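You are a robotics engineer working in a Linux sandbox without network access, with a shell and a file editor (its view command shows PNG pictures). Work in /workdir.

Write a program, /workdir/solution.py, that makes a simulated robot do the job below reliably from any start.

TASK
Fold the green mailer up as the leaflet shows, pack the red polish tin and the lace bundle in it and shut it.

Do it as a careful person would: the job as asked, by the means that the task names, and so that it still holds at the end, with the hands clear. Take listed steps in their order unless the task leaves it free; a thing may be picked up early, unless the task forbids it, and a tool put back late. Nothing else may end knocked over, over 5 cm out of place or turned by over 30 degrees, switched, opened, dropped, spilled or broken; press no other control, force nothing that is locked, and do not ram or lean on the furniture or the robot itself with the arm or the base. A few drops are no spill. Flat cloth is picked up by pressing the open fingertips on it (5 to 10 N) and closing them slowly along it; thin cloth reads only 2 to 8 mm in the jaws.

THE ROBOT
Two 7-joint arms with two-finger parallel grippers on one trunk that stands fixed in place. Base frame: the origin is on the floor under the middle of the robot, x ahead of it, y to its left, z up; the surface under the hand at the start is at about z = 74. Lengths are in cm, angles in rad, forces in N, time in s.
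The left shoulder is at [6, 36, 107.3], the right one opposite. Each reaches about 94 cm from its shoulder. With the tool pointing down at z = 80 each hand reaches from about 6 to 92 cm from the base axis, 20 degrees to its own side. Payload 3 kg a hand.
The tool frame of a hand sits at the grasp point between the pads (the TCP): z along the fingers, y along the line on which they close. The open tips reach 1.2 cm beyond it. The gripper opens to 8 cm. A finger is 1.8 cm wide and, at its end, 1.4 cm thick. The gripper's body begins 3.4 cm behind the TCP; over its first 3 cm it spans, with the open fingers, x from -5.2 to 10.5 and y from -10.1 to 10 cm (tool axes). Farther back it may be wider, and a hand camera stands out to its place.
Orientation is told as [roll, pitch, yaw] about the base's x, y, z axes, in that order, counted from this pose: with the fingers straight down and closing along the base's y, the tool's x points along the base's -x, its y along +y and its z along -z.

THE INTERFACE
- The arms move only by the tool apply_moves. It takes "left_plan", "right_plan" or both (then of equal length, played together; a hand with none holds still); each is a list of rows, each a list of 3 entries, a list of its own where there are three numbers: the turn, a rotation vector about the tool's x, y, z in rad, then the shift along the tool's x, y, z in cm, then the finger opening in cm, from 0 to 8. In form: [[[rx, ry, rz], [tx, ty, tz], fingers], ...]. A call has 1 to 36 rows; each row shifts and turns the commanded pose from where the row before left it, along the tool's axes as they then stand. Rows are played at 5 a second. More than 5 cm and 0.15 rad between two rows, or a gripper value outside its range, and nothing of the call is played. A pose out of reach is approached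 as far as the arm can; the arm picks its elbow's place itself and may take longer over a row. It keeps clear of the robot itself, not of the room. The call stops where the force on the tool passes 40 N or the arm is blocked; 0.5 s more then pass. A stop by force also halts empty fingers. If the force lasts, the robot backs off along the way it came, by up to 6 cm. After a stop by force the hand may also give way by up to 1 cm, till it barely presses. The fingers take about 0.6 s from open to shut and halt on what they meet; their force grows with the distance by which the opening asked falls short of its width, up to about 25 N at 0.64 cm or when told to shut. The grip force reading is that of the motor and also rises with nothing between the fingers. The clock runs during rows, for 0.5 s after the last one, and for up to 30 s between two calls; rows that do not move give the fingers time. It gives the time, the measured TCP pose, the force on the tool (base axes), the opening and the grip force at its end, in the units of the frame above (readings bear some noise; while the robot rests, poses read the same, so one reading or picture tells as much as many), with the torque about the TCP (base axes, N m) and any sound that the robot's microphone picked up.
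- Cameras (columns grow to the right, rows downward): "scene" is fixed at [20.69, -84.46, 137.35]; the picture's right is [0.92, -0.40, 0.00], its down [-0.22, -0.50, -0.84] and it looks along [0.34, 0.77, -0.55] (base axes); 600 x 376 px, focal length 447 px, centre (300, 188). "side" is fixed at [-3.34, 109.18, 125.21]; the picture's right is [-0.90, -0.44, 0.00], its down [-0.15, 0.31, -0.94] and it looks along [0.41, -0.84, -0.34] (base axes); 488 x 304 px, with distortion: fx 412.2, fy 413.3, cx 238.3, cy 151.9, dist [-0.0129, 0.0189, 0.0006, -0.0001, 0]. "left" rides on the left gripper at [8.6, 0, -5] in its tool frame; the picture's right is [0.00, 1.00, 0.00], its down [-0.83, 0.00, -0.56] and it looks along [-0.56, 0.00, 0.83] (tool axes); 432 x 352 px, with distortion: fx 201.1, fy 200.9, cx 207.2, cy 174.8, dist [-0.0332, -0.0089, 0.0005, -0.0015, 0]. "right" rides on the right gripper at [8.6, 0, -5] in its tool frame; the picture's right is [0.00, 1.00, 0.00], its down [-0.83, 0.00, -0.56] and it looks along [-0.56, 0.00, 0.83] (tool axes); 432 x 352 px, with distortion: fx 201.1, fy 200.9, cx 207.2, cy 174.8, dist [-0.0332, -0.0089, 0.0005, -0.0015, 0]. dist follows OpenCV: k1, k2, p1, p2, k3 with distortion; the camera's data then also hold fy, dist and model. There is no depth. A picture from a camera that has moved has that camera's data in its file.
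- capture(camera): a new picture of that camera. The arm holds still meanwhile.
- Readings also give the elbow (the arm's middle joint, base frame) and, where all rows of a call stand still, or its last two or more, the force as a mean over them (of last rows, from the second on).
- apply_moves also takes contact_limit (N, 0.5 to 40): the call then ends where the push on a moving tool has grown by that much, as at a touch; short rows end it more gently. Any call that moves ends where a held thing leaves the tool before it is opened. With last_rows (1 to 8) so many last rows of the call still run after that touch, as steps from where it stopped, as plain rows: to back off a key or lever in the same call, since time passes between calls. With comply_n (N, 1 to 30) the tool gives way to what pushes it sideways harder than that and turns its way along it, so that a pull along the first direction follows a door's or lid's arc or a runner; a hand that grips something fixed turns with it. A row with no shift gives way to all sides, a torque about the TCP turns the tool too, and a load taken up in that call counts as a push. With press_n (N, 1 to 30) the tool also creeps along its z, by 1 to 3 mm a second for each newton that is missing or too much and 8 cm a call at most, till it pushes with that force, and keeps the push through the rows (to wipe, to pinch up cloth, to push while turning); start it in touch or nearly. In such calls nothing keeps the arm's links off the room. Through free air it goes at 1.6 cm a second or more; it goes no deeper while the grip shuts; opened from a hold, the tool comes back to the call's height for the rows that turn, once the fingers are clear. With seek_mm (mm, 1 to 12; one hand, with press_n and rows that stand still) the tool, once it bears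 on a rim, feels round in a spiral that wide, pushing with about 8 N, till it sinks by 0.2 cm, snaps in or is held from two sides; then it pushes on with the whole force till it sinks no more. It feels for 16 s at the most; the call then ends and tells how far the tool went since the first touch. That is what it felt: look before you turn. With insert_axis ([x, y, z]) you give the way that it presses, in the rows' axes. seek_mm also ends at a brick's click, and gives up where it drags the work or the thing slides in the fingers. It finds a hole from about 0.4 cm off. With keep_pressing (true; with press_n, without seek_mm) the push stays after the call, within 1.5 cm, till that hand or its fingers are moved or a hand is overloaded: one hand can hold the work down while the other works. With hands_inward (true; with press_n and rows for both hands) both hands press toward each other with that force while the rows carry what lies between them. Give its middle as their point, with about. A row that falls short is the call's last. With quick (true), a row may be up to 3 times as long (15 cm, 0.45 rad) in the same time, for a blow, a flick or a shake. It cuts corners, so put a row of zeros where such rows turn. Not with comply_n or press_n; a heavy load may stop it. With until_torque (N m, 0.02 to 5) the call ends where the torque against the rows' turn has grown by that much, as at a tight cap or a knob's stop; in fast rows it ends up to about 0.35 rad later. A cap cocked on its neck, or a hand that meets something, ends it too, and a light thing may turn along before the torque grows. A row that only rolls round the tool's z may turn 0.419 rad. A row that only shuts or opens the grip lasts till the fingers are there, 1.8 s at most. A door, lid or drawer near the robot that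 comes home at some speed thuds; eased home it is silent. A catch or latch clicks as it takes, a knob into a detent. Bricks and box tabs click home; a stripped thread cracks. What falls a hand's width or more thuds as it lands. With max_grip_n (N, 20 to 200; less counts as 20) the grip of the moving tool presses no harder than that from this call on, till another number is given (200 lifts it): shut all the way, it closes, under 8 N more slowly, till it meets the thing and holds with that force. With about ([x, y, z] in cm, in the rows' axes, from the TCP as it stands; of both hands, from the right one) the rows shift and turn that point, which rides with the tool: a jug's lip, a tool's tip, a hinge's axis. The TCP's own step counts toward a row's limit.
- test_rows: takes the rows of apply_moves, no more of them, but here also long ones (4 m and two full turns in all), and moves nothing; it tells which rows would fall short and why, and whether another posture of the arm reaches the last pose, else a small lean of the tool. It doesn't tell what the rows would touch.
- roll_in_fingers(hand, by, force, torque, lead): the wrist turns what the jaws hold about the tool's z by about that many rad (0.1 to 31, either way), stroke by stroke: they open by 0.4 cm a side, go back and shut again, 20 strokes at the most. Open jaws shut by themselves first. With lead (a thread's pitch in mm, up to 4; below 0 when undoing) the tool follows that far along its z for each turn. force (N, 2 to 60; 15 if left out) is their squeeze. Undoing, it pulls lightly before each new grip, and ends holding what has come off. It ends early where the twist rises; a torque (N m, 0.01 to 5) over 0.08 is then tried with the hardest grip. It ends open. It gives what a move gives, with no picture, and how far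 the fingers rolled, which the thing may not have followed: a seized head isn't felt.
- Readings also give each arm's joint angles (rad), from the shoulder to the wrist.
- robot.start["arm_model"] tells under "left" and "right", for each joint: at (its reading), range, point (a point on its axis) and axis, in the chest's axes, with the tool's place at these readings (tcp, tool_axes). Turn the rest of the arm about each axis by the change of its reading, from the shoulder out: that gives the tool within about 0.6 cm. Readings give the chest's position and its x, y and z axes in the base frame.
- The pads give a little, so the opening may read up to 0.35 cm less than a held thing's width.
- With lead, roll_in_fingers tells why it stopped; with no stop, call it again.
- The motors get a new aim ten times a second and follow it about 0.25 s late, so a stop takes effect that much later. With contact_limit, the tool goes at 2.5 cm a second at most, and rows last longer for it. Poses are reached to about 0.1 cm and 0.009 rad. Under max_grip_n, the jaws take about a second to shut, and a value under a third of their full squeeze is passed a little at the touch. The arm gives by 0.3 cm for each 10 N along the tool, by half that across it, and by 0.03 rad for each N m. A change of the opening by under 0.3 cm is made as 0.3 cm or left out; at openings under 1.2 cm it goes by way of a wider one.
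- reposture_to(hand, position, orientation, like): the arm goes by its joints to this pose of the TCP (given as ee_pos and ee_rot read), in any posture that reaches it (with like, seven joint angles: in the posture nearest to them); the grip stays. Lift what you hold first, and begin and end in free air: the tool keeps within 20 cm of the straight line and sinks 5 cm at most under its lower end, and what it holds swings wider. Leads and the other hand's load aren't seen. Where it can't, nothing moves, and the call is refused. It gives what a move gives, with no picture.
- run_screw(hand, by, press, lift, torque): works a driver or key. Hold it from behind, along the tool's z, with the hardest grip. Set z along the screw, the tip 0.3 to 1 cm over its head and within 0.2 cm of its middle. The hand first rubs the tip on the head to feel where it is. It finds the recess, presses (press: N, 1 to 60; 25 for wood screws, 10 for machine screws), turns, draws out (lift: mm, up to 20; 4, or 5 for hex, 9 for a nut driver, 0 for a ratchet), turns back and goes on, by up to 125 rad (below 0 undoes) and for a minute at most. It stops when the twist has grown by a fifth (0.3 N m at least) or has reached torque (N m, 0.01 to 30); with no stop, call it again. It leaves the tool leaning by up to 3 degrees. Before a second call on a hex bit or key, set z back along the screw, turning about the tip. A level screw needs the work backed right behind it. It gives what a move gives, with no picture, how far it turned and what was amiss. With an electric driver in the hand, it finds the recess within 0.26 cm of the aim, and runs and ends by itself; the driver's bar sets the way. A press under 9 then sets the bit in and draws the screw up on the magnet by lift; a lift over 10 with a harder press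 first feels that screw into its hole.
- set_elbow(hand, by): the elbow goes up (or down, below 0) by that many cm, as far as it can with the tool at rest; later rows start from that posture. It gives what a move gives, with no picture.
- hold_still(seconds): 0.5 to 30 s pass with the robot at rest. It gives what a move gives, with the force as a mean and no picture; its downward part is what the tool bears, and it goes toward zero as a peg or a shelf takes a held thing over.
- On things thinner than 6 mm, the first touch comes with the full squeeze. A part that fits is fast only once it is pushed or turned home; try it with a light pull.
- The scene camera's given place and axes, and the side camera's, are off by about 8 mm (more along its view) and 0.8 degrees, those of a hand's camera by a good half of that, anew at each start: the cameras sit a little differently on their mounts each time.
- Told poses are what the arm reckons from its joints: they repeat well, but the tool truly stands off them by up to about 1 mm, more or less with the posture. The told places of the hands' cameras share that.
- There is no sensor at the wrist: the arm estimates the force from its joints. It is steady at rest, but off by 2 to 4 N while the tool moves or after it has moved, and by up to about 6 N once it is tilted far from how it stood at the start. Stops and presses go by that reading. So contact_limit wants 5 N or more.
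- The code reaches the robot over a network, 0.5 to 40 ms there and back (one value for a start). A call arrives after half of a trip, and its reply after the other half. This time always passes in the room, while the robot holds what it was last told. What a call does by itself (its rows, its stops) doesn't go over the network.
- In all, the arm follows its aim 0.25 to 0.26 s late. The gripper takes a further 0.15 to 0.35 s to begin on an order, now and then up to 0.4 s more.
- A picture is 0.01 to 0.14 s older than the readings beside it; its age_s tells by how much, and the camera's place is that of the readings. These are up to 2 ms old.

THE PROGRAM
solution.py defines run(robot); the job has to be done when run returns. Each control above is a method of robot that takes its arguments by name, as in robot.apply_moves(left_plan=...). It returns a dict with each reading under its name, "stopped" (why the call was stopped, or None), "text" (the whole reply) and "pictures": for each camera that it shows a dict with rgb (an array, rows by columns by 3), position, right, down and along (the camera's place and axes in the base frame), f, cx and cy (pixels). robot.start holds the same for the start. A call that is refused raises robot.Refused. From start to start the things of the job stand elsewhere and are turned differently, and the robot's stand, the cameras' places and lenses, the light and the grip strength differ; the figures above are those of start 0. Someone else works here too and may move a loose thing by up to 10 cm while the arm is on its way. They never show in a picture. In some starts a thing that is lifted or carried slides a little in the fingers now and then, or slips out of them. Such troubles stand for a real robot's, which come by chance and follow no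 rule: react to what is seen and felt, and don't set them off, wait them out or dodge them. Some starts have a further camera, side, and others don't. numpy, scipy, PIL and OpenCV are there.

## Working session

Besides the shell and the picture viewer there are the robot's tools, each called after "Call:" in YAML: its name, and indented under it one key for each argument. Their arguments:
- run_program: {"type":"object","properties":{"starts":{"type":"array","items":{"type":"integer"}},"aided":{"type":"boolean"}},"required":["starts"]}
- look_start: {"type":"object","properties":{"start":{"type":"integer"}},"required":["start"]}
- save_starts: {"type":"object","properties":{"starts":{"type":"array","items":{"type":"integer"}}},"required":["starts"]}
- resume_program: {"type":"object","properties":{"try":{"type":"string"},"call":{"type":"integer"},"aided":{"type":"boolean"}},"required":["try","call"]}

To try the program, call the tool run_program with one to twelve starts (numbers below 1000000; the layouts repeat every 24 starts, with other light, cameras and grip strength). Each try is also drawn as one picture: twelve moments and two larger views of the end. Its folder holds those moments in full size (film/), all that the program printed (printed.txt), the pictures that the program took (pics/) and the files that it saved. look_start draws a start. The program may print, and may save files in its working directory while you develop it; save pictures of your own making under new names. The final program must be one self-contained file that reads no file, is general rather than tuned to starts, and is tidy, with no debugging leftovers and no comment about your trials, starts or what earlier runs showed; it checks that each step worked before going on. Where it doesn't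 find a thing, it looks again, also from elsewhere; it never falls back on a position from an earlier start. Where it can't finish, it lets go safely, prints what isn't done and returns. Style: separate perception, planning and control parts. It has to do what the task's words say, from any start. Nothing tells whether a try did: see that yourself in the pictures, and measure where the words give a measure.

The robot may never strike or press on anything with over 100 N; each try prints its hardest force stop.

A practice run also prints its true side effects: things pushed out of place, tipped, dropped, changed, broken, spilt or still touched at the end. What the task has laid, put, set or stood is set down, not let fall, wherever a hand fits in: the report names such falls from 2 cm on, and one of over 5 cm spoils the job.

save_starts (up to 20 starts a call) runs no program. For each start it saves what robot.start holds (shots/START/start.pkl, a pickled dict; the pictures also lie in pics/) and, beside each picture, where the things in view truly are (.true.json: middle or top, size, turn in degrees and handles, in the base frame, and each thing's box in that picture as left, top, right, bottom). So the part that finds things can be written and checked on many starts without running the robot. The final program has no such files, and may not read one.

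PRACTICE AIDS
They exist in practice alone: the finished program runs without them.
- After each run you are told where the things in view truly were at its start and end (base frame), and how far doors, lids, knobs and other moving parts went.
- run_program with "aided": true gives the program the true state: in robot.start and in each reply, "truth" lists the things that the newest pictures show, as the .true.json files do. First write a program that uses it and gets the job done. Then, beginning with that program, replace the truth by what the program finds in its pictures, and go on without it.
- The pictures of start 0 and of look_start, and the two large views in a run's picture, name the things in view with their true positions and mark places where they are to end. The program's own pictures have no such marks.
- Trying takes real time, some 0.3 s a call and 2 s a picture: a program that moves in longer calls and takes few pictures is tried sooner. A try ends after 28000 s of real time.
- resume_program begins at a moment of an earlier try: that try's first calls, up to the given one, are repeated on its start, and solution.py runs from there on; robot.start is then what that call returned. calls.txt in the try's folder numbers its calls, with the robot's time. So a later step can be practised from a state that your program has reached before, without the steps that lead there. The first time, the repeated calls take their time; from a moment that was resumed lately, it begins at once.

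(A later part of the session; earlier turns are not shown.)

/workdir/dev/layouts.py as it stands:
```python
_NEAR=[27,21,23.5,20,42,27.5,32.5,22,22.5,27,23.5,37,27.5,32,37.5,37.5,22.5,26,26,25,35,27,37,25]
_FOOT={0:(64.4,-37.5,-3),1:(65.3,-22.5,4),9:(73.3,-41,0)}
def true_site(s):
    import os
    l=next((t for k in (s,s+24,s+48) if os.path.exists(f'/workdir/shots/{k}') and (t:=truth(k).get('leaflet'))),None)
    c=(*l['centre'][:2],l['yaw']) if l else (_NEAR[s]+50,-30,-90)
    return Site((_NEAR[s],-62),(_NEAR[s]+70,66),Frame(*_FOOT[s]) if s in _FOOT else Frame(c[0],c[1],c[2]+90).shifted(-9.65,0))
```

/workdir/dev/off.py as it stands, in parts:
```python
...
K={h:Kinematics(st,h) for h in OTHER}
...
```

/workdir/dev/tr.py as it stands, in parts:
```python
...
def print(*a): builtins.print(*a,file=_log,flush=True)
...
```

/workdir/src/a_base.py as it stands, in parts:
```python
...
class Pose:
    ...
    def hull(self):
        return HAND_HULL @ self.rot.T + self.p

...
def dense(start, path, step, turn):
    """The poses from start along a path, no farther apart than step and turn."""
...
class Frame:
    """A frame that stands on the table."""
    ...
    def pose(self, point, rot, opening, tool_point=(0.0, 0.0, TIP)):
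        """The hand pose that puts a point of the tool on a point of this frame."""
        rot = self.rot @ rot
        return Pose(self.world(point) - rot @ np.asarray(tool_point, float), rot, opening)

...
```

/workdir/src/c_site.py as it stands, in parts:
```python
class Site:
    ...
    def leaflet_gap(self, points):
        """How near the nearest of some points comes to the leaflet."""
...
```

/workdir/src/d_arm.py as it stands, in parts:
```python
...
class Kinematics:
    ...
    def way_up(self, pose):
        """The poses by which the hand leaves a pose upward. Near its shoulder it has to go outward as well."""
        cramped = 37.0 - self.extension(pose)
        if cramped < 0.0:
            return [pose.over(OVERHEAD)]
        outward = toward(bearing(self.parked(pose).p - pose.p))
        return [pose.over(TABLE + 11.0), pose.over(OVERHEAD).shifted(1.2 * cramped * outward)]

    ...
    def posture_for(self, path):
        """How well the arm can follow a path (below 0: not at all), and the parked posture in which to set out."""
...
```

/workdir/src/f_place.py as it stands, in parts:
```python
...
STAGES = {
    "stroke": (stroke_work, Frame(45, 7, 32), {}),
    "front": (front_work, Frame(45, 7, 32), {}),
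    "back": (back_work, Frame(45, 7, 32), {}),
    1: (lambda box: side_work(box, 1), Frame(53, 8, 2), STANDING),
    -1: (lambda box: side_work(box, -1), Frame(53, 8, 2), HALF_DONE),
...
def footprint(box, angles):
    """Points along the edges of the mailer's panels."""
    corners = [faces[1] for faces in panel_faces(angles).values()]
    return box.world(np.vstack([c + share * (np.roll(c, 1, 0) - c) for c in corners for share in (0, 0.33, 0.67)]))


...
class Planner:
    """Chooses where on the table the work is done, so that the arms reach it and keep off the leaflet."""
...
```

```bash
cd /workdir && cat src/d_arm* && sed -n 1,267p src/e_fold.py
```

```text
# ============================================================================ planning: arms

CROSS = np.cross(np.eye(3)[:, None], np.eye(3))      # the cross product as a tensor
DAMPING = 1e-3 * np.eye(6)


class Kinematics:
    """One arm, from the model that the robot tells at the start."""

    def __init__(self, start, hand):
        model = start["arm_model"][hand]
        axes, chest = np.array(start["chest axes"]).T, np.array(start["chest position"])
        self.zero, self.limits = np.array(model["at"]), np.array(model["range"])
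        self.lines, self.twists = [], []
        for point, axis in zip(model["point"] @ axes.T + chest, model["axis"] @ axes.T):
            axis, twist = axis / np.linalg.norm(axis), np.zeros((4, 4))
            twist[:3] = np.c_[np.cross(np.eye(3), axis), np.cross(point, axis)]
            self.lines.append(np.array([(*point, 1.0), (*axis, 0.0)]).T)
            self.twists.append((twist, twist @ twist))
        self.tcp, self.tool = axes @ model["tcp"] + chest, axes @ np.array(model["tool_axes"]).T
        self.hand, self.shoulder = hand, self.lines[1][:3, 0]

    def extension(self, pose):
        """How far out from the shoulder the wrist is, seen from above."""
        return float(np.hypot(*(pose.p - WRIST * pose.rot[:, 2] - self.shoulder)[:2]))

    def parked(self, pose):
        """The pose with this orientation that has the wrist over the parking place."""
        return Pose(np.add(PARK[self.hand], (0.0, 0.0, WRIST)), pose.rot, pose.opening).backed(-WRIST)

    def way_up(self, pose):
        """The poses by which the hand leaves a pose upward. Near its shoulder it has to go outward as well."""
        cramped = 37.0 - self.extension(pose)
        if cramped < 0.0:
            return [pose.over(OVERHEAD)]
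        outward = toward(bearing(self.parked(pose).p - pose.p))
        return [pose.over(TABLE + 11.0), pose.over(OVERHEAD).shifted(1.2 * cramped * outward)]

    def eased(self, pose):
        """A pose a little higher, and nearer to the middle of the arm's reach."""
        outward = toward(bearing(pose.backed(WRIST).p - self.shoulder))
        return pose.shifted(5.0 * np.sign(50.0 - self.extension(pose)) * outward).raised(1.5)

    def forward(self, q):
        """The TCP, the tool's axes, and for each joint a point on its axis and that axis."""
        move, placed = np.eye(4), []
        for angle, (across, square), line in zip(q - self.zero, self.twists, self.lines):
            placed.append(move @ line)
            move = move + move @ (math.sin(angle) * across + (1.0 - math.cos(angle)) * square)
        points, axes = np.array(placed)[:, :3].transpose(2, 0, 1)
        return move[:3, :3] @ self.tcp + move[:3, 3], move[:3, :3] @ self.tool, points, axes

    def solve(self, pose, q, rounds=8, swivel=None):
        """Least joint motion from q to the pose; with swivel, the elbow is drawn that far out."""
        for i in range(rounds):
            p, rot, points, axes = self.forward(q)
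            error = np.concatenate([(pose.p - p) / 30.0, rotvec(pose.rot @ rot.T)])
            steering = swivel is not None and i < rounds - 6
            if error @ error < 1e-6 and not steering:
                break
            jac = np.concatenate([np.einsum("ijk,nj,nk->in", CROSS, axes, (p - points) / 30.0), axes.T])
            inverse = np.linalg.solve(jac @ jac.T + DAMPING, jac).T
            step = inverse @ error
            if steering:
                step += (np.eye(7)[2] - inverse @ jac[:, 2]) * (swivel - q[2])
            q = (q + step * min(1.0, 0.5 / (abs(step).max() + 1e-9))).clip(*self.limits.T)
        return q, math.sqrt(error @ error), points

    def ease(self, q, points, pose):
        """How far a posture is from joint limits, singularities, the robot's body, and a low or inward elbow."""
        limit = np.minimum(q - self.limits[:, 0], self.limits[:, 1] - q).min()
        _, outward, up = (points[3] - points[0]) * (1, SIDE_OF[self.hand], 1)
        body = min(4.0 * (2.88 - q[3]), (self.extension(pose) - 22.0) / 8.0)
        return min(limit + 0.25, 0.8 * q[5], 0.5 * (q[3] - 0.4), body, (up + 10.0) / 25.0, (outward + 25.0) / 25.0)

    def follow(self, q, poses):
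        """The worst ease along a path that is tracked from q, and the last posture."""
        worst = 9.0
        for pose in poses:
            q, error, points = self.solve(pose, q)
            worst = min(worst, self.ease(q, points, pose) if error < 4e-3 else -error)
            if worst < 0.0:
                break
        return worst, q

    def posture_for(self, path):
        """How well the arm can follow a path (below 0: not at all), and the parked posture in which to set out."""
        way = self.way_up(path[0])[::-1]
        legs = (dense(self.parked(path[0]), [self.parked(path[0]), way[0]], 8.0, 20.0),
                dense(way[0], way[1:] + path[:1], 8.0, 20.0), dense(path[0], path, 8.0, 20.0))
        best = (-9.0, None)
        for low, swivel, (roll, twist) in itertools.product((2, 1), (1.1, 0.7, 0.2), ((-1, -2.4), (-1, 0.6), (1, -0.8))):
            before, after = sum(legs[:low], []), sum(legs[low:], [])
            seed = np.array([0.2 - 0.5 * swivel, 0.4 + 0.6 * swivel, swivel, 2.0, roll * swivel, 1.1, twist])
            q = self.solve(before[-1], seed, 24, swivel)[0]
            score = self.follow(q, after)[0]
            if score > best[0] + 0.02:
                on_the_way, q = self.follow(q, before[::-1])
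                best = max(best, (min(score, 1.5 * on_the_way), q), key=lambda option: option[0])
            if best[0] > 0.45:
                break
        return best

# ============================================================================ planning: folds

class Section:
    """A plane across a crease, in which the fingers close. Its points are (out, up).

    At roll 0 the fingers point against up; roll tips the tool outward, pitch toward its camera.
    """

    def __init__(self, box, origin, out, up, camera):
        self.box, self.origin, self.out, self.up = box, np.array(origin, float), np.array(out), np.array(up)
        self.axis = np.cross(self.up, self.out)
        x = self.axis * np.sign(self.axis @ camera)
        self.rot = np.c_[x, np.cross(x, self.up), -self.up]
        self.outer = np.sign(self.rot[:, 1] @ self.out)

    @classmethod
    def level(cls, box, heading, offset, along, camera):
        """Across a crease on the table that lies at offset toward heading; along goes to the left."""
        return cls(box, yaw(heading) @ (offset, along, 0.0), toward(heading), (0, 0, 1), toward(camera))

    def far(self, point, roll, opening=8.0, reach=TIP, pitch=0.0):
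        """The outer pad, at reach along the finger, on the point."""
        rot = spin(self.axis, roll) @ self.rot @ spin((0, 1, 0), -pitch)
        return self.box.pose(self.origin + point[0] * self.out + point[1] * self.up, rot, opening,
                             (0.0, self.outer * opening / 2.0, reach))

    def near(self, point, roll, opening, pitch=0.0):
        """The end of the inner pad on the point."""
        return self.far(polar(point, opening, -roll), roll, opening, TIP, pitch)

    def span(self, near, far, pitch=0.0):
        """The end of each pad on its point."""
        gap = (far[0] - near[0], near[1] - far[1])
        return self.far(far, bearing(gap), np.hypot(*gap), TIP, pitch)

    def pinch(self, point, deg, opening=0.0, pitch=0.0):
        """The TCP on a point of a panel that stands at this angle."""
        return self.far(point, 90.0 - deg, 0.0, 0.0, pitch).opened(opening)

    def felt(self, pose, opening):
        """The point at which the outer pad of a hand pose ends."""
        offset = self.box.local(pose.p + pose.rot @ (0.0, self.outer * opening / 2.0, TIP)) - self.origin
        return offset @ self.out, offset @ self.up


def arc(radius, deg):
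    """A point of a panel that is folded up about a crease on the table."""
    return polar((0.0, AXIS), radius, deg)


def skin(radius, deg, crease=(0.0, 0.0), gap=0.0):
    """A point on the outer face of a panel that is folded inward from upright."""
    return polar(polar(crease, radius, 90.0 + deg), AXIS + gap, deg)


def resting_on(box, point, camera, opening, leaning):
    """The open finger tips on a flat panel, the tool leaning toward a heading."""
    rot = lean(leaning, 15.0) @ down(camera)
    return box.pose((*point, CARD + 0.88 * sin(15.0)), rot, opening)


class HandleFold:
    """Lifts an inner wall off the table by the friction of a pad on its edge; it then serves as a handle."""

    EDGE, ROLL = SIDE_EDGE - INNER_Y, 2.6

    def __init__(self, box, side, camera=180, holder_camera=-90):
        self.cut = cut = Section.level(box, 90 * side, INNER_Y, 0.0, camera)
        self.holder = resting_on(box, (0.0, -side * (3.0 if holder_camera < 0 else 6.0)),
                                 holder_camera * side, 5.6, -90 * side)
        self.start = self.at(0.9, 1.0)
        self.rise = [self.at(-0.18 - up * up / 22.0, up, 3.0 * up) for up in (0.5, 1.0, 1.5, 2.0, 2.5, 3.0)]
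        self.rise.append(cut.far((4.6, 3.8), 20))
        self.hook = [cut.far(point, 25) for point in ((7.5, 6.0), (7.5, 0.75), (5.45, 0.75), *(
            arc(5.45, deg) for deg in (16, 26, 36)))]
        self.close = [cut.far((3.8, 4.5), 28), cut.far(arc(5.7, 55), 35)
                      ] + [cut.far(arc(4.6, 55), 35, opening, 0.0) for opening in (8, 6.5, 5, 3.5, 2)]
        self.grip = cut.pinch(polar((0.0, 0.75), 4.3, 55), 55)

    def at(self, beyond, up, roll=0.0):
        """The outer pad this far beyond the edge."""
        return self.cut.far((self.EDGE + beyond, up), self.ROLL + roll)


class BackFold:
    """Folds the back wall by the lid, which the left hand takes from behind."""

    LEVER, PRESS = FLAP_EDGE - BASE_X, 5.7      # from the back crease to the flap's end and to where it is pressed

    def __init__(self, box):
        self.box, self.cut = box, Section.level(box, 0, BASE_X, -1.5, 90)
        hook = [self.cut.far(arc(self.LEVER - 0.1, deg), 25, 8.0, -0.3) for deg in range(5, 66, 6)]
        self.start = self.cut.far((self.LEVER + 2.0, 2.1), 25, 8.0, -0.3)
        self.stroke = hook + [self.cut.far(arc(self.LEVER - 1.5, deg), 90 - deg) for deg in (71, 77, 83, 89)]
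        self.unhook = self.stroke[:4:-1] + [self.cut.far(arc(self.LEVER + 2.0, 28), 25, 8.0, -0.3)]
        self.holder = resting_on(box, (0.0, -18.6), -90, 7.0, -90)

    def tilt(self, grip):
        return self.box.tilted(grip, 0, -FRONT_EDGE, 5.5)

    def push(self, radius, deg):
        """The shut fingers on the outside of the back wall and the lid."""
        point = polar(arc(radius, deg), AXIS, deg - 90.0)
        return self.cut.far(point, np.clip(160.0 - deg, 0.0, 28.0), -2.0 * FINGER).opened(0.0)

    def swing(self, begin):
        return [self.push(self.LEVER - 1.3 - min(deg, 90) / 180.0, deg) for deg in (*np.arange(begin, 130, 6), 132)]

    def slide(self):
        return [self.push(radius, 132) for radius in (self.LEVER - 1.8, 17.0, 12.0, 8.0, self.PRESS)]

    def path(self, begin):
        return [self.push(self.LEVER + 2.0, begin)] + self.swing(begin) + self.slide() + [self.push(self.PRESS, 175)]

    def angle_felt(self, pose):
        out, up = self.cut.felt(pose, -2.0 * FINGER)
        return bearing((out, up - AXIS)) % 360.0 + 1.7


class FrontFold:
    """Takes the front wall while the blank is tilted about the back crease, and folds it up."""

    TILT = 36

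    def __init__(self, box):
        self.box, self.cut = box, Section.level(box, 180, BASE_X, -5.5, 90)
        self.catch = self.at(14, self.TILT)
        self.lower = [self.at(14 + 1.25 * (self.TILT - tilt), tilt) for tilt in range(self.TILT - 6, -1, -6)]
        self.fold = [self.at(deg) for deg in (68, 76, 84, 92, 100, 108, 115)]

    def at(self, deg, tilt=0.0):
        return self.tilt(self.cut.pinch(arc(4.35, deg), deg), tilt)

    def tilt(self, pose, deg):
        return self.box.tilted(pose, 180, -BASE_X, deg)

    def retreat(self, grip):
        """The way by which the right hand leaves the tilted handle."""
        free = grip.opened(5.0)
        return [free] * 3 + [free.backed(3.5), free.backed(3.5).shifted(self.box.rot @ (-1.5, -7.0, 5.0))]


def front_grip(box, hand, deg=90.0):
    """A pinch on the front wall near the hand's own end of it."""
    side = SIDE_OF[hand]
    return Section.level(box, 180, BASE_X, -7.0 * side, 90 * side).pinch(arc(4.35, deg), deg, pitch=12.0)


def side_grip(box, hand):
    """A pinch on the finished side wall, leaning away from the lid."""
    return box.pose((-3.6, EAR_Y * SIDE_OF[hand], 5.2), lean(180, 25) @ down(180), 0.0, (0.0, 0.0, 0.0))


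def lid_nudge(box, side):
    """The open fingers astride the top of the upright lid, by the X of the far pad. The back wall follows the lid."""
    cut = Section.level(box, 0, 0.0, 4.0 * side, 90 * side)
    return lambda x: cut.far((x, 21.0), 0.0)


def back_ear_hook(box, side, ear=-25.0):
    """The first fold of a back ear from this angle, with the hand leaning clear of the lid and its wing."""
    path, behind = [], max(8.7, 7.5 - 5.2 * sin(ear))
    for x, y, z, opening, tilt in ((behind, 18.0, 7.2, 8, 9), (behind, 13.2, 3.8, 8, 9), (6.0, 13.1, 3.8, 8, 4),
                                   (3.6, 12.6, 3.8, 6, 0), (2.3, 11.0, 3.8, 4, 0), (2.0, 9.5, 3.8, 3, 0)):
        rot = lean(180, tilt) @ lean(90 * side, 56) @ down(-90 * side)
        path.append(box.pose((x, side * y, z), rot, opening, pad(rot, opening, 0)))
    return path, [path[-1].backed(8.0).raised(2.0)]


def ear_sweep(box, side, back):
    """One finger sweeps an ear far into the box, so that it springs back to square. The way in and out."""
    rot, end = lean(180, 33 if back else 0) @ down(180), 1 if back else -1

    def finger(x, y):
        opening = np.clip(20.0 - 2.0 * y, 0.0, 8.0)
        return box.pose((end * x, side * y, 3.8 if back else 3.3), rot, opening,
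                        pad(rot, opening + FINGER, -90 * side))

    way = [(2.4, 15.5)] if back else [(8.8, 13.3), (5.5, 13.6), (3.4, 12.8), (2.5, 11.0)]
    path = [finger(*point) for point in way + [(2.45, 10.0), (2.5, 7.6), (3.5, 6.3)]]
    return [path[0].backed(6.0)] + path, [path[-2], path[-3], finger(2.4, 12.0), finger(2.4, 12.0).backed(6.0)]


class SideFold:
    """Raises an outer wall, rolls the inner wall over the ears and presses its tabs home."""

    WALL, RIDGE_WIDTH, GRIP = TOP_Y - BASE_Y, INNER_Y - TOP_Y, 5.1

    def __init__(self, box, side):
        self.cut = cut = Section.level(box, 90 * side, BASE_Y, side, 180)
        self.hook = [cut.far((15.0, 1.6), 38), cut.far((11.0, 1.6), 38)]
        tip = polar((6.9, 0.7), self.GRIP - TIP, 53)
        self.close = [cut.far((10.2, 2.5), 37, 6.5)] + [cut.far(tip, 35, opening) for opening in (4.5, 3.0, 1.5)]
        self.grip = self.pinch(0.0, 55, 3)
        self.crease = [self.pinch(0.0, 64, 2), self.pinch(0.2, 73, 1)
                       ] + [self.pinch(1.0, deg, 0, 17) for deg in (82, 90, 98, 106)]
        held = polar(arc(self.WALL + self.RIDGE_WIDTH, 87), self.GRIP - 0.2 - TIP, 112)
        self.bend = [cut.far(held, -22, opening) for opening in (1.5, 3.0, 5.0)]
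        self.bend += [cut.far((-1.0, 9.5), 5, 5.0), cut.far((-1.3, 8.6), 24, 5.0)]
        self.bend += [cut.far((-1.7, 8.1), 38, opening) for opening in (5, 4, 3, 2, 1, 0, 0, 0)]
        self.bend += [cut.near((-1.1, 7.95), 22, 0.0)]
        self.straddle = [cut.near((-0.4, 7.85), 8, opening) for opening in (0, 2, 4, 6, 7.5, 7.5, 7.5)]
        self.straddle += [cut.span((near, 7.8), far) for near, far in (
            (-0.5, (5.8, 3.7)), (-0.8, (4.4, 3.8)), (-1.3, (3.0, 4.5)), (-1.8, (1.6, 5.15)), (-2.1, (0.7, 5.25)))]
        self.roll = [cut.span(self.face(deg, radius, ridge), (out, up)) for deg, radius, ridge, out, up in (
            (90, 2.8, 22, 0.4, 5.3), (110, 3.3, 24, 0.3, 5.0), (130, 3.8, 26, 0.25, 4.5),
            (145, 4.2, 30, 0.2, 3.5), (158, 4.3, 40, 0.2, 2.95), (168, 4.1, 50, 0.2, 2.85))]
        self.clamp = cut.near((-0.8, 2.6), 0, 0.92)

    def pinch(self, deeper, deg, wall, ridge=20):
        """A pinch on the inner wall as it points at deg."""
        crease = polar(arc(self.WALL, wall), self.RIDGE_WIDTH, wall + ridge)
        return self.cut.pinch(polar(crease, self.GRIP - deeper, deg), deg)

    def face(self, deg, radius, ridge):
        """A point on the outside of the inner wall, rolled by deg over the upright outer wall."""
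        return skin(radius, deg, polar(arc(self.WALL, 90), self.RIDGE_WIDTH, 90 + ridge))

    def lift(self, begin):
        """The pinch swings the outer wall up from an angle."""
        return [self.pinch(0.2, deg, wall, ridge) for wall, deg, ridge in (
            (0, 92, 15), (0, 80, 12), (15, 82, 8), (30, 86, 6), (45, 91, 5), (60, 97, 4), (75, 104, 4), (87, 112, 4)
        ) if wall >= min(begin, 87)]

    def scoop(self, begin):
        """The open fingers lift the outer wall from an angle, its inner wall being folded over already."""
        path = [self.cut.far(arc(5.4, deg), 38) for deg in np.linspace(np.clip(begin - 12, 14, 60), 85, 8)]
        return [path[0].backed(5.0)] + path

    def path(self):
        return self.hook + self.close + self.crease + self.lift(0) + self.bend + self.straddle + self.roll


def flap_grip(box, lid, deg):
    """The left hand's pinch on the end of the tuck flap, from the side."""
    cut = Section(box, (BASE_X, 7.4, RIM), (1, 0, 0), (0, 0, 1), (0, -1, 0))
    return cut.pinch(polar(polar((0, 0), LID, 90 + lid), 4.4, 90 + lid + deg), 90 + lid + deg, pitch=-76.0)


def wing_fold(box, side):
    """Pushes a wing in from behind, straddles wing and lid, and squeezes the wing flat on the lid."""
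    cut, pitch = Section(box, (BASE_X, WING_Y * side, 12.6), (1, 0, 0), (0, side, 0), (0, 0, 1)), 15.0
    push = [cut.near((3.0, 4.0), 40, 0.0, pitch)] + [
        cut.near(skin(radius, deg, (-give, 0.0)), roll, 0.0, pitch) for deg, radius, give, roll in (
            (0, 4.0, 0.0, 40), (20, 3.8, 0.3, 40), (40, 3.4, 0.5, 35), (60, 2.8, 0.4, 22), (78, 2.3, 0.2, 8))]
    touch = skin(2.3, 80)
    straddle = [cut.near(touch, 6, min(opening, 5.0), pitch) for opening in np.arange(0.5, 6.1, 0.5)
                ] + [cut.span(touch, (2.0, -1.0), pitch), cut.span(skin(2.5, 88), (0.9, -1.4), pitch)]
    squeeze = [cut.span(skin(radius, deg), (0.2, up), pitch) for deg, radius, up in (
        (100, 2.7, -1.6), (115, 2.9, -2.0), (130, 3.1, -2.5), (145, 3.2, -2.9), (160, 3.2, -3.1))
    ] + [cut.far((AXIS, -3.2), 0, opening, TIP, pitch) for opening in (0.9, 0.5)]
    return push, straddle, squeeze


def lid_tuck(box):
    """One finger steers the flap behind the front wall while the other brings the lid down."""
    cut = Section(box, (BASE_X, 0.0, RIM), (1, 0, 0), (0, 0, 1), (0, 1, 0))
    steer = [cut.span(skin(on_flap, lid + flap, polar((0, 0), LID, 90 + lid)), skin(LID - on_lid, lid, gap=gap))
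             for lid, flap, on_flap, on_lid, gap in (
                 (0, 48, 4.0, -0.3, 1.0), (0, 56, 4.0, 0.0, 1.0), (8, 70, 4.1, 1.3, 0.7), (16, 82, 4.2, 3.0, 0.4),
                 (26, 91, 4.2, 4.8, 0.2), (38, 99, 4.2, 6.0, 0.0), (48, 107, 4.2, 6.0, 0.0),
                 (56, 114, 4.2, 6.0, 0.0), (62, 114, 4.1, 6.0, 0.0), (68, 107, 3.6, 6.0, 0.0))]
    lower = [cut.far(skin(5.0, 68), -10, opening) for opening in (7.0, 7.5, 8.0, 8.0)
             ] + [cut.far(skin(5.0, lid), roll) for lid, roll in ((72, -8), (77, -5), (82, -2), (87, 0), (90, 0))]
    return [steer[0].backed(4.0)] + steer, lower
```

```bash
cd /workdir && cat > tmp/p1.py <<'E'
exec(open('/workdir/dev/off.py').read()); exec(open('/workdir/dev/layouts.py').read())
from multiprocessing import Pool
s=int(sys.argv[1]); stg=sys.argv[2]; stg=int(stg) if stg in('1','-1') else stg
P=Planner(K,true_site(s)); work,bp,ang=STAGES[stg]
def f(a):
    p=Frame(*a); w=work(p)
    if P.site.leaflet_gap(footprint(p,ang))<3: return None
    paths=[K[h].way_up(path[0])[::-1]+path for h,path in w]
    gap=P.site.leaflet_gap(np.vstack([pose.hull() for path in paths for pose in dense(path[0],path,5.,20.)]))
    if gap<0: return None
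    e=[]
    for h,path in w:
        e.append(K[h].posture_for(path)[0])
        if e[-1]<-.0: return None
    return a,round(gap,1),np.round(e,2),min(min(e),.125*(gap-1))
with Pool() as Q: R=[r for r in Q.map(f,list(itertools.product(range(30,64,4),range(-10,46,5),range(-30,81,10))),20) if r]
R.sort(key=lambda r:-r[-1])
for r in R[:25]: print(*r[:3])
E
time OMP_NUM_THREADS=1 python3 tmp/p1.py 1 front; sed -n 1,194p src/a_base.py | grep -n "PARK\|OVERHEAD =\|WRIST =\|def hull" ; grep -n "def hull" -A22 src/a_base.py
```

```text
(30, -5, 30) 6.8 [0.57 0.42]
(30, -5, 20) 11.7 [0.39 0.46]
(30, -10, 20) 12.0 [0.42 0.38]
(30, -10, 30) 7.1 [0.62 0.33]
(54, 20, -10) 5.0 [0.31 0.28]
(34, -5, 30) 3.2 [0.6  0.48]
(54, 25, -10) 4.6 [0.28 0.31]
(58, 25, -20) 5.8 [0.26 0.52]
(58, 45, -10) 3.0 [0.25 0.36]
(30, -10, 40) 2.9 [0.53 0.28]
(54, 30, -10) 4.4 [0.24 0.42]
(34, 0, 30) 2.9 [0.56 0.24]
(50, 30, -10) 7.9 [0.26 0.23]
(50, 35, -10) 7.7 [0.22 0.38]
(50, 40, 0) 3.3 [0.21 0.32]
(54, 35, -10) 4.2 [0.21 0.5 ]
(58, 30, -20) 5.6 [0.21 0.45]
(30, -5, 40) 2.6 [0.48 0.43]
(50, 45, 0) 5.0 [0.19 0.37]
(50, 40, -10) 8.6 [0.18 0.32]
(62, 45, -20) 6.4 [0.24 0.18]
(50, 20, -10) 8.5 [0.34 0.18]
(54, 40, -10) 5.7 [0.17 0.4 ]
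(58, 40, -10) 3.1 [0.17 0.48]
(30, 0, 40) 2.3 [0.61 0.31]
26:OVERHEAD = TABLE + 27.8             # nothing on the table reaches this height
28:PARK = {LEFT: (46.0, 42.0, 110.0), RIGHT: (45.0, -30.0, 112.0)}
31:WRIST = 16.0                        # and the wrist this far behind it
130:    def hull(self):
130:    def hull(self):
131-        return HAND_HULL @ self.rot.T + self.p
132-
133-    def over(self, height):
134-        """Raised until no part of the hand is lower than this height."""
135-        return self.raised(max(0.0, height - self.hull()[:, 2].min()))
136-
137-    def blend(self, other, share):
138-        turn = turned(rotvec(self.rot.T @ other.rot) * share)
139-        return Pose(self.p + (other.p - self.p) * share, self.rot @ turn, other.opening)
140-
141-    def steps_to(self, other, step, turn):
142-        angle = np.degrees(np.linalg.norm(rotvec(self.rot.T @ other.rot)))
143-        return int(max(1, np.ceil(max(np.linalg.norm(other.p - self.p) / step, angle / turn) - 1e-6)))
144-
145-
146-def dense(start, path, step, turn):
147-    """The poses from start along a path, no farther apart than step and turn."""
148-    poses = []
149-    for goal in path:
150-        count = start.steps_to(goal, step, turn)
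151-        poses += [start.blend(goal, (i + 1) / count) for i in range(count)]
152-        start = goal
real	0m25.925s
user	0m49.588s
sys	0m0.098s
```

```bash
cd /workdir && sed -n 1,324p src/c_zeyes.py
```

```text
# ================================================================================= perception

def grown(mask, pixels):
    """A mask dilated by some pixels, or eroded if that is below 0."""
    kernel = np.ones((2 * abs(pixels) + 1,) * 2, np.uint8)
    return (cv2.dilate if pixels > 0 else cv2.erode)(mask.astype(np.uint8), kernel) > 0


def blobs(mask, least):
    """The connected parts of a mask that have at least so many pixels, largest first."""
    _, labels, stats, _ = cv2.connectedComponentsWithStats(mask.astype(np.uint8), connectivity=4)
    sizes = stats[:, cv2.CC_STAT_AREA]
    return [labels == i for i in np.argsort(-sizes) if i and sizes[i] >= least]


class Camera:
    """What is learnt about a hand's camera: how it sits on its mount, and how it renders the table's wood."""

    def __init__(self):
        self.mount, self.wood = np.zeros(6), None


class Picture:
    """A picture without distortion, its colours measured against the wood."""

    def __init__(self, data, camera, opening):
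        self.camera, self.told = camera, (np.c_[data["right"], data["down"], data["along"]], data["position"])
        self.lens = np.array([[data["f"], 0, data["cx"]], [0, data.get("fy", data["f"]), data["cy"]], [0, 0, 1]])
        rgb = cv2.undistort(data["rgb"].astype(np.float32), self.lens, np.array(data.get("dist", np.zeros(5))))
        red, green, blue = np.moveaxis(np.log(cv2.GaussianBlur(rgb, (0, 0), 0.6) + 4.0), 2, 0)
        tones = np.stack([red - green, green - blue, green], axis=-1)
        if camera.wood is None:
            camera.wood = np.median(tones[(abs(red - green - 0.25) < 0.2) & (abs(green - blue - 0.45) < 0.2)], axis=0)
        self.redness, self.yellowness, self.light = np.moveaxis(tones - camera.wood, 2, 0)
        self.free = ~self.fingers(opening) & grown(rgb.sum(axis=2) > 0, -2)
        self.wood = (abs(self.redness) < 0.12) & (abs(self.yellowness) < 0.13) & (self.light > -1.0) & self.free
        self.green = (self.redness < -0.36) & (self.yellowness > -0.24) & self.free

    def fingers(self, opening):
        """The part of the picture that the hand's own fingers and body may hide."""
        axes, position = self.told
        tool = axes @ CAMERA_AXES.T
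        finger = np.array([(x, opening / 2.0 + y, z) for x in (-1.1, 1.1) for y, z in (
            (-0.15, 1.3), (1.6, 1.3), (-0.15, -1.4), (3.4, -1.6))] + [(x, y, -3.4) for x in (-1.3, 1.3) for y in (3.5, 9.5)])
        body = np.array([(x, y, -3.2) for x in (-2.6, 2.6) for y in (-10.0, 10.0)])
        return np.any([self.covered(position + (part - CAMERA) @ tool.T)
                       for part in (finger, finger * (1, -1, 1), body)], axis=0)

    def place(self):
        """The camera's axes and position."""
        (axes, position), mount = self.told, self.camera.mount
        return axes @ Rotation.from_rotvec(mount[:3]).as_matrix(), position + axes @ mount[3:]

    def rays(self, pixels):
        rays = np.c_[pixels, np.ones(len(pixels))] @ np.linalg.inv(self.lens).T
        return rays / np.linalg.norm(rays, axis=1)[:, None]

    def on_table(self, mask, height=0.0):
        """The points at a height over the table that the pixels of a mask show."""
        axes, position = self.place()
        rays = self.rays(np.argwhere(mask)[:, ::-1]) @ axes.T
        rays = rays[rays[:, 2] < -0.2]
        return position + rays * (TABLE + height - position[2]) / rays[:, 2:]

    def pixels(self, points):
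        axes, position = self.place()
        seen = (points - position) @ axes @ self.lens.T
        return np.clip(seen[..., :2] / np.maximum(seen[..., 2:], 0.1), -9e3, 9e3).astype(np.float32)

    def covered(self, points):
        """The mask of the convex hull of some points."""
        hull = cv2.convexHull(self.pixels(points).astype(np.int32))
        return cv2.fillConvexPoly(np.zeros(self.light.shape, np.uint8), hull, 1) > 0

    def from_above(self, mask, points):
        """A mask, read at points of the table."""
        return cv2.remap(mask.astype(np.uint8), self.pixels(points), None, cv2.INTER_NEAREST) > 0


class Sight:
    """What a picture shows of a thing: rays to its outline, to pixels on it and to pixels beside it.

    The outline runs where level passes zero between the masks on and beside.
    """

    def __init__(self, picture, level, on, beside, spacing):
        self.picture, outline = picture, []
        between = grown(grown(on, -1), 3) & grown(grown(beside, -1), 4)
        for step in ((0, 1), (1, 0)):
            ahead = np.roll(level, (-step[0], -step[1]), (0, 1))
            crossing = between & (level * ahead < 0)
            share = level[crossing] / (level - ahead)[crossing]
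            outline.append((np.argwhere(crossing) + share[:, None] * step)[:, ::-1])
        outline = np.vstack(outline)
        parts = [outline[::len(outline) // 500 + 1]] + [
            spacing * np.argwhere(grown(mask, -1)[::spacing, ::spacing])[:, ::-1] for mask in (on, beside)]
        self.rays, self.counts = picture.rays(np.vstack(parts)), [len(part) for part in parts]
        self.least = np.repeat([-np.inf, 0.0, -np.inf], self.counts)
        self.most = np.repeat([np.inf, np.inf, 0.0], self.counts)

    def misfit(self, plates):
        """By how many cm each ray misses what it should meet.

        A plate is a pair of convex faces, of which the one toward the camera is seen.
        """
        axes, position = self.picture.place()
        plates = (plates - position) @ axes
        upper = np.sum((plates[:, 0, 0] - plates[:, 1, 0]) * plates[:, 0, 0], axis=1) < 0.0
        corners = np.where(upper[:, None, None], plates[:, 0], plates[:, 1])
        ahead = np.roll(corners, 1, axis=1)
        planes = np.cross(corners, ahead)
        planes *= (np.linalg.norm(corners + ahead, axis=2) / 2.0 / np.linalg.norm(planes, axis=2))[..., None]
        planes *= -np.sign(np.einsum("pci,pi->p", planes, corners.mean(axis=1)))[:, None, None]
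        outside = (planes @ self.rays.T).max(axis=1).min(axis=0)
        return np.clip(outside, self.least, self.most)


def with_corners(polygon, count=8):
    """The same polygon with so many corners, the added ones along its first edge."""
    polygon = np.asarray(polygon, float)
    return np.vstack([np.linspace(polygon[0], polygon[1], count - len(polygon) + 2), polygon[2:]])


def mailer_plates(box, angles):
    return box.world([[with_corners(face) for face in faces] for faces in panel_faces(angles).values()])


def stacked(outline, layers):
    """Plates for a thing that is made of level layers (height, scale in x, scale in y) of one outline."""
    return np.array([[[(x * long, y * wide, z) for x, y in outline]] * 2 for z, long, wide in layers])


SHAPES = {
    TIN: stacked([polar((0, 0), 2.72, deg) for deg in range(0, 360, 20)], [(z, 1, 1) for z in (0.9, 1.4, 1.95)]),
    LACE: stacked([(5.1, 0.75), (3.0, 1.2), (-3.0, 1.2), (-5.1, 0.75), (-5.1, -0.75), (-3.0, -1.2), (3.0, -1.2),
                   (5.1, -0.75)], [(0.2, 0.96, 0.8), (0.6, 1, 1), (1.1, 1, 1), (1.6, 0.9, 0.75)])}


def cost(misfit, scale):
    return float(np.mean(np.log1p((misfit / scale) ** 2)))


def settle(misfit, prior, spread, scales, start=None):
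    """The values near a prior that make a misfit small. Rays that miss by more than a scale count less and less."""
    values, spread = np.array(prior if start is None else start, float), np.array(spread, float)
    for scale in scales:
        now = misfit(values)
        slopes = np.array([misfit(values + 0.01 * step) - now for step in np.diag(spread)]) / 0.01
        weighted = slopes / (8.0 * (scale ** 2 + now ** 2))     # neighbouring rays err alike
        values -= spread * np.linalg.solve(weighted @ slopes.T + np.eye(len(values)),
                                           weighted @ now + (values - prior) / spread)
    return values


class Eyes:
    """Keeps track of the table, the mailer with all its angles and the loose things, by the hands' cameras."""

    COARSE, FINE = (2.0, 2.0, 1.0, 1.0, 0.5), (0.4, 0.3, 0.2, 0.15, 0.1, 0.1, 0.08)

    def __init__(self, robot):
        self.robot, self.cameras = robot, {hand: Camera() for hand in OTHER}
        self.site, self.box, self.things = None, None, {}
        self.angles, self.moved, self.hoped = {name: 0.0 for name in PANELS if name != "base"}, set(), {}

    def shoot(self, hand, opening):
        return Picture(self.robot.capture(camera=hand)["pictures"][hand], self.cameras[hand], opening)

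    # ------------------------------------------------------------------------------------- the site

    def find_site(self, pictures):
        """The table ends where, seen from above, the wood gives out."""
        xs, ys = np.arange(0.0, 130.0, 0.5), np.arange(-90.0, 90.0, 0.5)
        grid = np.stack(np.broadcast_arrays(xs[:, None], ys, TABLE), axis=-1)
        top = np.any([picture.from_above(picture.wood | picture.green, grid) for picture in pictures], axis=0)

        def ends(along, share):
            run = along[blobs(share[None] > 0.35, 1)[0][0]]
            return run[0], run[-1]

        require(top.mean() > 0.1, "the table is not in sight")
        near, far = ends(xs, top[:, abs(ys - 15.0) < 25.0].mean(axis=1))
        right, left = ends(ys, top[abs(xs - near - 15.0) < 12.0].mean(axis=0))
        self.site = Site((near, right), (far, left), self.find_leaflet(pictures))

    def find_leaflet(self, pictures):
        """Its face is the largest bright patch that stands on the wood."""
        sights, centres = [], []
        for picture in pictures:
            bright = (picture.light > 0.25) & (picture.yellowness < -0.17) & picture.free
            face = grown(grown(bright, 3), -3)
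            for blob in blobs(face, 2500)[:1]:
                near = grown(blob, 40)
                sights.append(Sight(picture, -0.15 - picture.yellowness, blob & bright, picture.wood & near, 7))
                centres.append(picture.on_table(blob, 8.0))
        require(sights, "the leaflet is not in sight")
        x, y, _ = np.median(np.vstack(centres), axis=0)
        face = np.array([[Site.leaflet_corners(Frame(0, 0, 0))[:4] - (0, 0, TABLE)] * 2])
        starts = itertools.product(x + np.arange(-16, 9, 4), y + np.arange(-16, 17, 4), range(-30, 31, 10))
        return self.best_place(lambda place: place.world(face), sights, starts)[1]

    def best_place(self, plates, sights, starts):
        """The misfit and the place of a rigid shape that suit some sights best."""
        def misfit(values):
            shape = plates(Frame(*values))
            return np.concatenate([sight.misfit(shape) for sight in sights])

        starts = sorted(starts, key=lambda values: cost(misfit(values), 2.0))[:8]
        fits = [settle(misfit, values, (8, 8, 30), self.COARSE + self.FINE[:3]) for values in starts]
        best = min(fits, key=lambda values: cost(misfit(values), 0.3))
        return misfit(best), Frame(*best[:2], wrap(best[2]))

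    # ----------------------------------------------------------------------------------- the mailer

    def off_leaflet(self, picture):
        return ~grown(picture.covered(Site.leaflet_corners(self.site.leaflet)), 3)

    def mailer_sight(self, picture):
        return Sight(picture, -0.26 - picture.redness, picture.green & self.off_leaflet(picture), picture.wood, 9)

    def find_mailer(self, pictures):
        sights = [self.mailer_sight(picture) for picture in pictures]
        green = np.vstack([picture.on_table(picture.green & self.off_leaflet(picture), 2.0) for picture in pictures])
        require(len(green) > 500, "the mailer is not in sight")
        shape = mailer_plates(Frame(0, 0, 0), self.angles) - (0, 0, TABLE)
        middle, centre = np.median(green, axis=0), shape.mean(axis=(0, 1, 2))
        starts = [(*(middle + (x, y, 0) - yaw(heading) @ centre)[:2], heading)
                  for x in (-6, -2, 2, 6) for y in (-6, -2, 2, 6) for heading in range(-180, 180, 15)]
        self.box = self.best_place(lambda place: place.world(shape), sights, starts)[1]

    def calibrate(self, pictures):
        """Learns how the cameras sit from views of the flat blank. Tells whether they all agree."""
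        sights, cameras = [self.mailer_sight(picture) for picture in pictures], list(self.cameras.values())

        def misfits(values):
            self.box, cameras[0].mount, cameras[1].mount = Frame(*values[:3]), values[3:9], values[9:]
            plates = mailer_plates(self.box, self.angles)
            return [sight.misfit(plates) for sight in sights]

        prior = np.r_[self.box.origin[:2], self.box.heading, np.zeros(12)]
        spread = np.r_[3.0, 3.0, 5.0, np.tile([0.01, 0.01, 0.01, 0.5, 0.5, 0.8], 2)]
        values = settle(lambda values: np.concatenate(misfits(values)), prior, spread, self.COARSE[2:] + self.FINE)
        return all(np.mean(abs(misfit) > 0.4) < 0.1 for misfit in misfits(values))

    def expect(self, angles):
        """Notes what some creases have been folded to."""
        self.angles.update(angles)
        self.moved.update(angles)

    def hope(self, angles):
        """Notes what some creases have been folded to, unless they sprang back."""
        self.hoped = angles
        self.moved.update(angles)

    def track(self, pictures, doubtful=()):
        """Measures the mailer's place and angles. Doubtful creases may stand at any angle."""
        sights, names = [self.mailer_sight(picture) for picture in pictures], list(self.angles)

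        def misfit(values):
            plates = mailer_plates(Frame(*values[:3]), dict(zip(names, values[3:])))
            return np.concatenate([sight.misfit(plates) for sight in sights])

        def fitted(angles):
            prior = np.array([*self.box.origin[:2], self.box.heading, *angles.values()])
            spread = np.array([3.0, 3.0, 8.0] + [6.0 if name in {*self.moved, *doubtful} else 1.5 for name in names])
            values = settle(misfit, prior, spread, self.COARSE[1:] + self.FINE[:2])
            for index in 2 * [3 + names.index(name) for name in doubtful]:
                trials = [np.r_[values[:index], deg, values[index + 1:]] for deg in range(-30, 131, 8)]
                best = min(trials, key=lambda trial: cost(misfit(trial), 0.3))
                if cost(misfit(best), 0.3) < cost(misfit(values), 0.3) - 0.01:
                    prior[index] = best[index]
                    values = settle(misfit, prior, spread, self.FINE[:3], best)
            values = settle(misfit, prior, spread, self.FINE, values)
            return np.sum(abs(misfit(values)) > 0.5) / (1 + sum(sum(s.counts[:2]) for s in sights)), values

        guesses = [{**self.angles, **self.hoped}] + [self.angles] * bool(self.hoped)
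        wrong, values = min(map(fitted, guesses), key=lambda fit: fit[0])
        if wrong > 0.12:
            self.angles = dict(zip(names, values[3:])) if self.hoped else self.angles
            self.find_mailer(pictures)
            wrong, values = min((wrong, values), fitted(self.angles), key=lambda fit: fit[0])
        self.box, self.angles, self.moved, self.hoped = Frame(*values[:3]), dict(zip(names, values[3:])), set(), {}
        self.wrong = wrong
        require(wrong < 0.3, "the mailer does not look as it should")

    # ----------------------------------------------------------------------------- the loose things

    def find(self, name, pictures, floor=0.0, remember=True):
        """Where a loose thing lies, if some picture shows it; floor is the height of its underside."""
        fits = [fit for picture in pictures for fit in self.candidates(name, picture, floor)]
        overlap, place = max(fits, key=lambda fit: fit[0], default=(0.0, None))
        if overlap < 0.6:
            return None
        heading = self.things[name].heading if name in self.things else 180.0
        place = Frame(*place.origin[:2], heading + (name == LACE) * wrap(2.0 * (place.heading - heading)) / 2.0)
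        if remember:
            self.things[name] = place
        return place

    def contents(self, picture):
        """From a picture into the open box: how many things' worth of its floor is covered, and on which side."""
        floor, rim = (picture.covered(self.box.world([(x, y, z) for x in (-5.0, 5.0) for y in (-8.4, 8.4)]))
                      for z in (1.5, RIM))
        covered = grown(grown(floor & rim & picture.free & ~picture.green, -1), 1)
        self.area = area = 10.0 * 16.8 * covered.sum() / floor.sum()
        count = int(area > 10.0) + int(area > 32.0)
        return count, int(np.sign(self.box.local(picture.on_table(covered, 1.5))[:, 1].mean())) if count else 0

    def candidates(self, name, picture, floor):
        """Patches that are bluer than wood and have the thing's colours: how well it covers them, and where."""
        level = np.minimum(np.maximum(picture.redness, 0.0) - picture.yellowness - 0.12, picture.redness + 0.36)
        patches, shape = (level > 0) & picture.free & self.off_leaflet(picture), SHAPES[name] + (0.0, 0.0, floor)
        for blob in blobs(grown(grown(grown(patches, 1), -2), 1), 60):
            points, red = picture.on_table(blob, floor + 1.2), np.mean(picture.redness[blob] > 0.15) > 0.18
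            banded = np.ptp(np.percentile(picture.light[blob], (12, 88))) > 0.5 and picture.redness[blob].mean() > -0.14
            if len(points) > 30 and 2.5 < np.ptp(points, axis=0).max() < 16.0 and (name == TIN or banded and not red):
                middle, size = points.mean(axis=0), int(np.sqrt(blob.sum()))
                heading = bearing(np.linalg.svd(points - middle, full_matrices=False)[2][0])
                sight = Sight(picture, level, blob, (picture.wood | picture.green) & grown(blob, size), size // 12 + 1)
                place = self.best_place(lambda place: place.world(shape), [sight], [(*middle[:2], heading)])[1]
                model = picture.covered(place.world(shape.reshape(-1, 3)))
                bare_tin = name == TIN and not red      # its underside is known by the shape alone
                if self.site.inset(place.origin) > 0.0:
                    yield (model & blob).sum() / (model | blob).sum() - 0.25 * bare_tin, place
```

```bash
cd /workdir && sed -n 1,110p src/a_base.py; cat src/b_model.py
```

```text
"""Fold a flat mailer blank into a box, pack a tin and a lace bundle in it and shut it.

Units are cm, N and degrees. The mailer's frame has its origin on the table under the middle of
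the box's base, X toward the lid, Y to the left of X and Z up. A side is +1 (left) or -1 (right).

The parts: geometry, the mailer's shape, perception, planning (arms, folds, places) and control.
"""
import itertools
import math
import re

import cv2
import numpy as np
from scipy.optimize import least_squares
from scipy.spatial.transform import Rotation

LEFT, RIGHT = "left", "right"
OTHER = {LEFT: RIGHT, RIGHT: LEFT}
SIDE_OF = {LEFT: 1, RIGHT: -1}
HAND_ON = {1: LEFT, -1: RIGHT}
TIN, LACE = "tin", "lace bundle"
WIDTH, RADIUS = {TIN: 5.4, LACE: 2.4}, {TIN: 2.7, LACE: 5.1}
OFFSET = {TIN: 0.0, LACE: 3.0}      # how far from its middle a thing is gripped for packing

TABLE = 74.0
OVERHEAD = TABLE + 27.8             # nothing on the table reaches this height
CARRIED = 3.0                       # how high the loose things are carried over the table
PARK = {LEFT: (46.0, 42.0, 110.0), RIGHT: (45.0, -30.0, 112.0)}
TOOL_DOWN = np.diag([-1.0, 1.0, -1.0])
TIP = 1.2                           # the finger tips lie this far beyond the TCP
WRIST = 16.0                        # and the wrist this far behind it
FINGER = 1.4                        # thickness of a finger at its tip
CAMERA = np.array([8.6, 0.0, -5.0])  # place of a hand's camera in tool axes
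CAMERA_AXES = np.array([(0.0, -0.827, -0.562), (1.0, 0.0, 0.0), (0.0, -0.562, 0.827)])
HAND_HULL = np.array([(x, y, z) for xs, ys, zs in (
    ((-0.9, 0.9), (-5.4, 5.4), (TIP,)), ((-2.2, 2.2), (-10.2, 0.0, 10.2), (-3.4,)),
    ((-3.2, 3.2), (-10.2, 10.2), (-10.5,)), ((-5.2, 10.5), (-1.6, 1.6), (-3.8, -7.8)),
    ((0.0,), (-9.5, 9.5), (-14.0,)), ((-5.5, 5.5), (-5.5, 5.5), (-19.0, -28.0)))
    for x in xs for y in ys for z in zs])


class Failure(Exception):
    """A step could not be done."""


def require(condition, complaint):
    if not condition:
        raise Failure(complaint)


# =================================================================================== geometry

def sin(deg):
    return np.sin(np.radians(deg))


def cos(deg):
    return np.cos(np.radians(deg))


def wrap(deg):
    return (deg + 180.0) % 360.0 - 180.0


def bearing(vector):
    return float(np.degrees(np.arctan2(vector[1], vector[0])))


def toward(heading):
    return np.array([cos(heading), sin(heading), 0.0])


def polar(centre, radius, deg):
    return centre[0] + radius * cos(deg), centre[1] + radius * sin(deg)


def spin(axis, deg):
    """Rotation matrix about a unit axis."""
    x, y, z = axis
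    k = np.array([[0.0, -z, y], [z, 0.0, -x], [-y, x, 0.0]])
    return np.eye(3) + sin(deg) * k + (1.0 - cos(deg)) * k @ k


def yaw(deg):
    return spin((0, 0, 1), deg)


def rotvec(matrix):
    return cv2.Rodrigues(matrix)[0][:, 0]


def turned(vector):
    """The rotation matrix of a rotation vector."""
    return cv2.Rodrigues(vector)[0]


def down(camera_heading):
    """Tool pointing down, with its camera toward this heading."""
    return yaw(camera_heading - 180.0) @ TOOL_DOWN


def lean(heading, deg):
    """Rotation that tips the top of the tool toward this heading."""
    return spin(toward(heading + 90.0), deg)


def pad(rot, opening, heading):
    """Tool coordinates of the end of the pad on the finger that lies toward this heading."""
    return np.array([0.0, np.sign(rot[:, 1] @ toward(heading)) * opening / 2.0, TIP])

# ========================================================================= the mailer's shape

CARD = 0.3                                          # thickness; the creases lie in its middle
AXIS = CARD / 2.0
FRONT_EDGE, BASE_X, LID_X, FLAP_X, FLAP_EDGE = 11.9, 5.65, 11.95, 22.92, 28.5
WING_Y, EAR_Y, BASE_Y, TOP_Y, INNER_Y, SIDE_EDGE = 8.72, 9.49, 9.83, 16.12, 16.8, 22.8
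RIM = LID_X - BASE_X + AXIS                         # height of the lid's crease on the folded box
LID = FLAP_X - LID_X
FRONT, BACK, TOP, FLAP = "front wall", "back wall", "lid", "tuck flap"
FRONT_EAR, BACK_EAR, OUTER, RIDGE, INNER, WING = (
    {1: "left " + name, -1: "right " + name}
    for name in ("front ear", "back ear", "outer wall", "wall top", "inner wall", "lid wing"))


def rectangle(x0, x1, y0, y1):
    return [(x0, y0), (x1, y0), (x1, y1), (x0, y1)]


def blank_panels():
    """name: (parent, a point on the crease, heading away from it, convex outline), parents first."""
    flap = [(FLAP_X, 8.25), (26.6, 8.25), (27.8, 7.8), (FLAP_EDGE + 0.05, 6.6)]
    ear = [(0.3, 0.0), (0.3, 4.8), (0.7, 5.2), (4.5, 5.2), (5.85, 2.7), (6.05, 0.0)]
    wing = [(12.1, WING_Y), (12.65, 10.3), (13.7, 11.6), (15.2, 12.9), (17.0, 14.05), (20.35, 14.05), (22.2, WING_Y)]
    inner = [(-5.35, INNER_Y), (5.35, INNER_Y), (5.02, SIDE_EDGE + 0.15), (-5.02, SIDE_EDGE + 0.15)]
    panels = {
        "base": (None, (0.0, 0.0), 0, rectangle(-BASE_X, BASE_X, -BASE_Y, BASE_Y)),
        FRONT: ("base", (-BASE_X, 0.0), 180, rectangle(-FRONT_EDGE, -BASE_X, -EAR_Y, EAR_Y)),
        BACK: ("base", (BASE_X, 0.0), 0, rectangle(BASE_X, LID_X, -EAR_Y, EAR_Y)),
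        TOP: (BACK, (LID_X, 0.0), 0, rectangle(LID_X, FLAP_X, -WING_Y, WING_Y)),
        FLAP: (TOP, (FLAP_X, 0.0), 0, flap + [(x, -y) for x, y in flap[::-1]])}
    for side in (1, -1):
        for name, parent, crease, outline in (
                (FRONT_EAR, FRONT, EAR_Y, [(-BASE_X - x, EAR_Y + y) for x, y in ear]),
                (BACK_EAR, BACK, EAR_Y, [(BASE_X + x, EAR_Y + y) for x, y in ear]),
                (OUTER, "base", BASE_Y, rectangle(-5.7, 5.7, BASE_Y, TOP_Y)),
                (RIDGE, OUTER[side], TOP_Y, rectangle(-5.35, 5.35, TOP_Y, INNER_Y)),
                (INNER, RIDGE[side], INNER_Y, inner),
                (WING, TOP, WING_Y, wing)):
            panels[name[side]] = (parent, (0.0, side * crease), 90 * side, [(x, side * y) for x, y in outline])
    return panels


PANELS = blank_panels()


def panel_faces(angles):
    """name: the corners of the panel's inner and outer face in the mailer's frame, folded by these angles."""
    moves, faces = {None: (np.eye(3), np.zeros(3))}, {}
    for name, (parent, crease, heading, outline) in PANELS.items():
        rot, shift = moves[parent]
        turn, pivot = lean(heading, -angles.get(name, 0.0)), np.array([*crease, AXIS])
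        moves[name] = rot @ turn, shift + rot @ (pivot - turn @ pivot)
        corners = np.array([[(x, y, z) for x, y in outline] for z in (CARD, 0.0)])
        faces[name] = corners @ moves[name][0].T + moves[name][1]
    return faces
```

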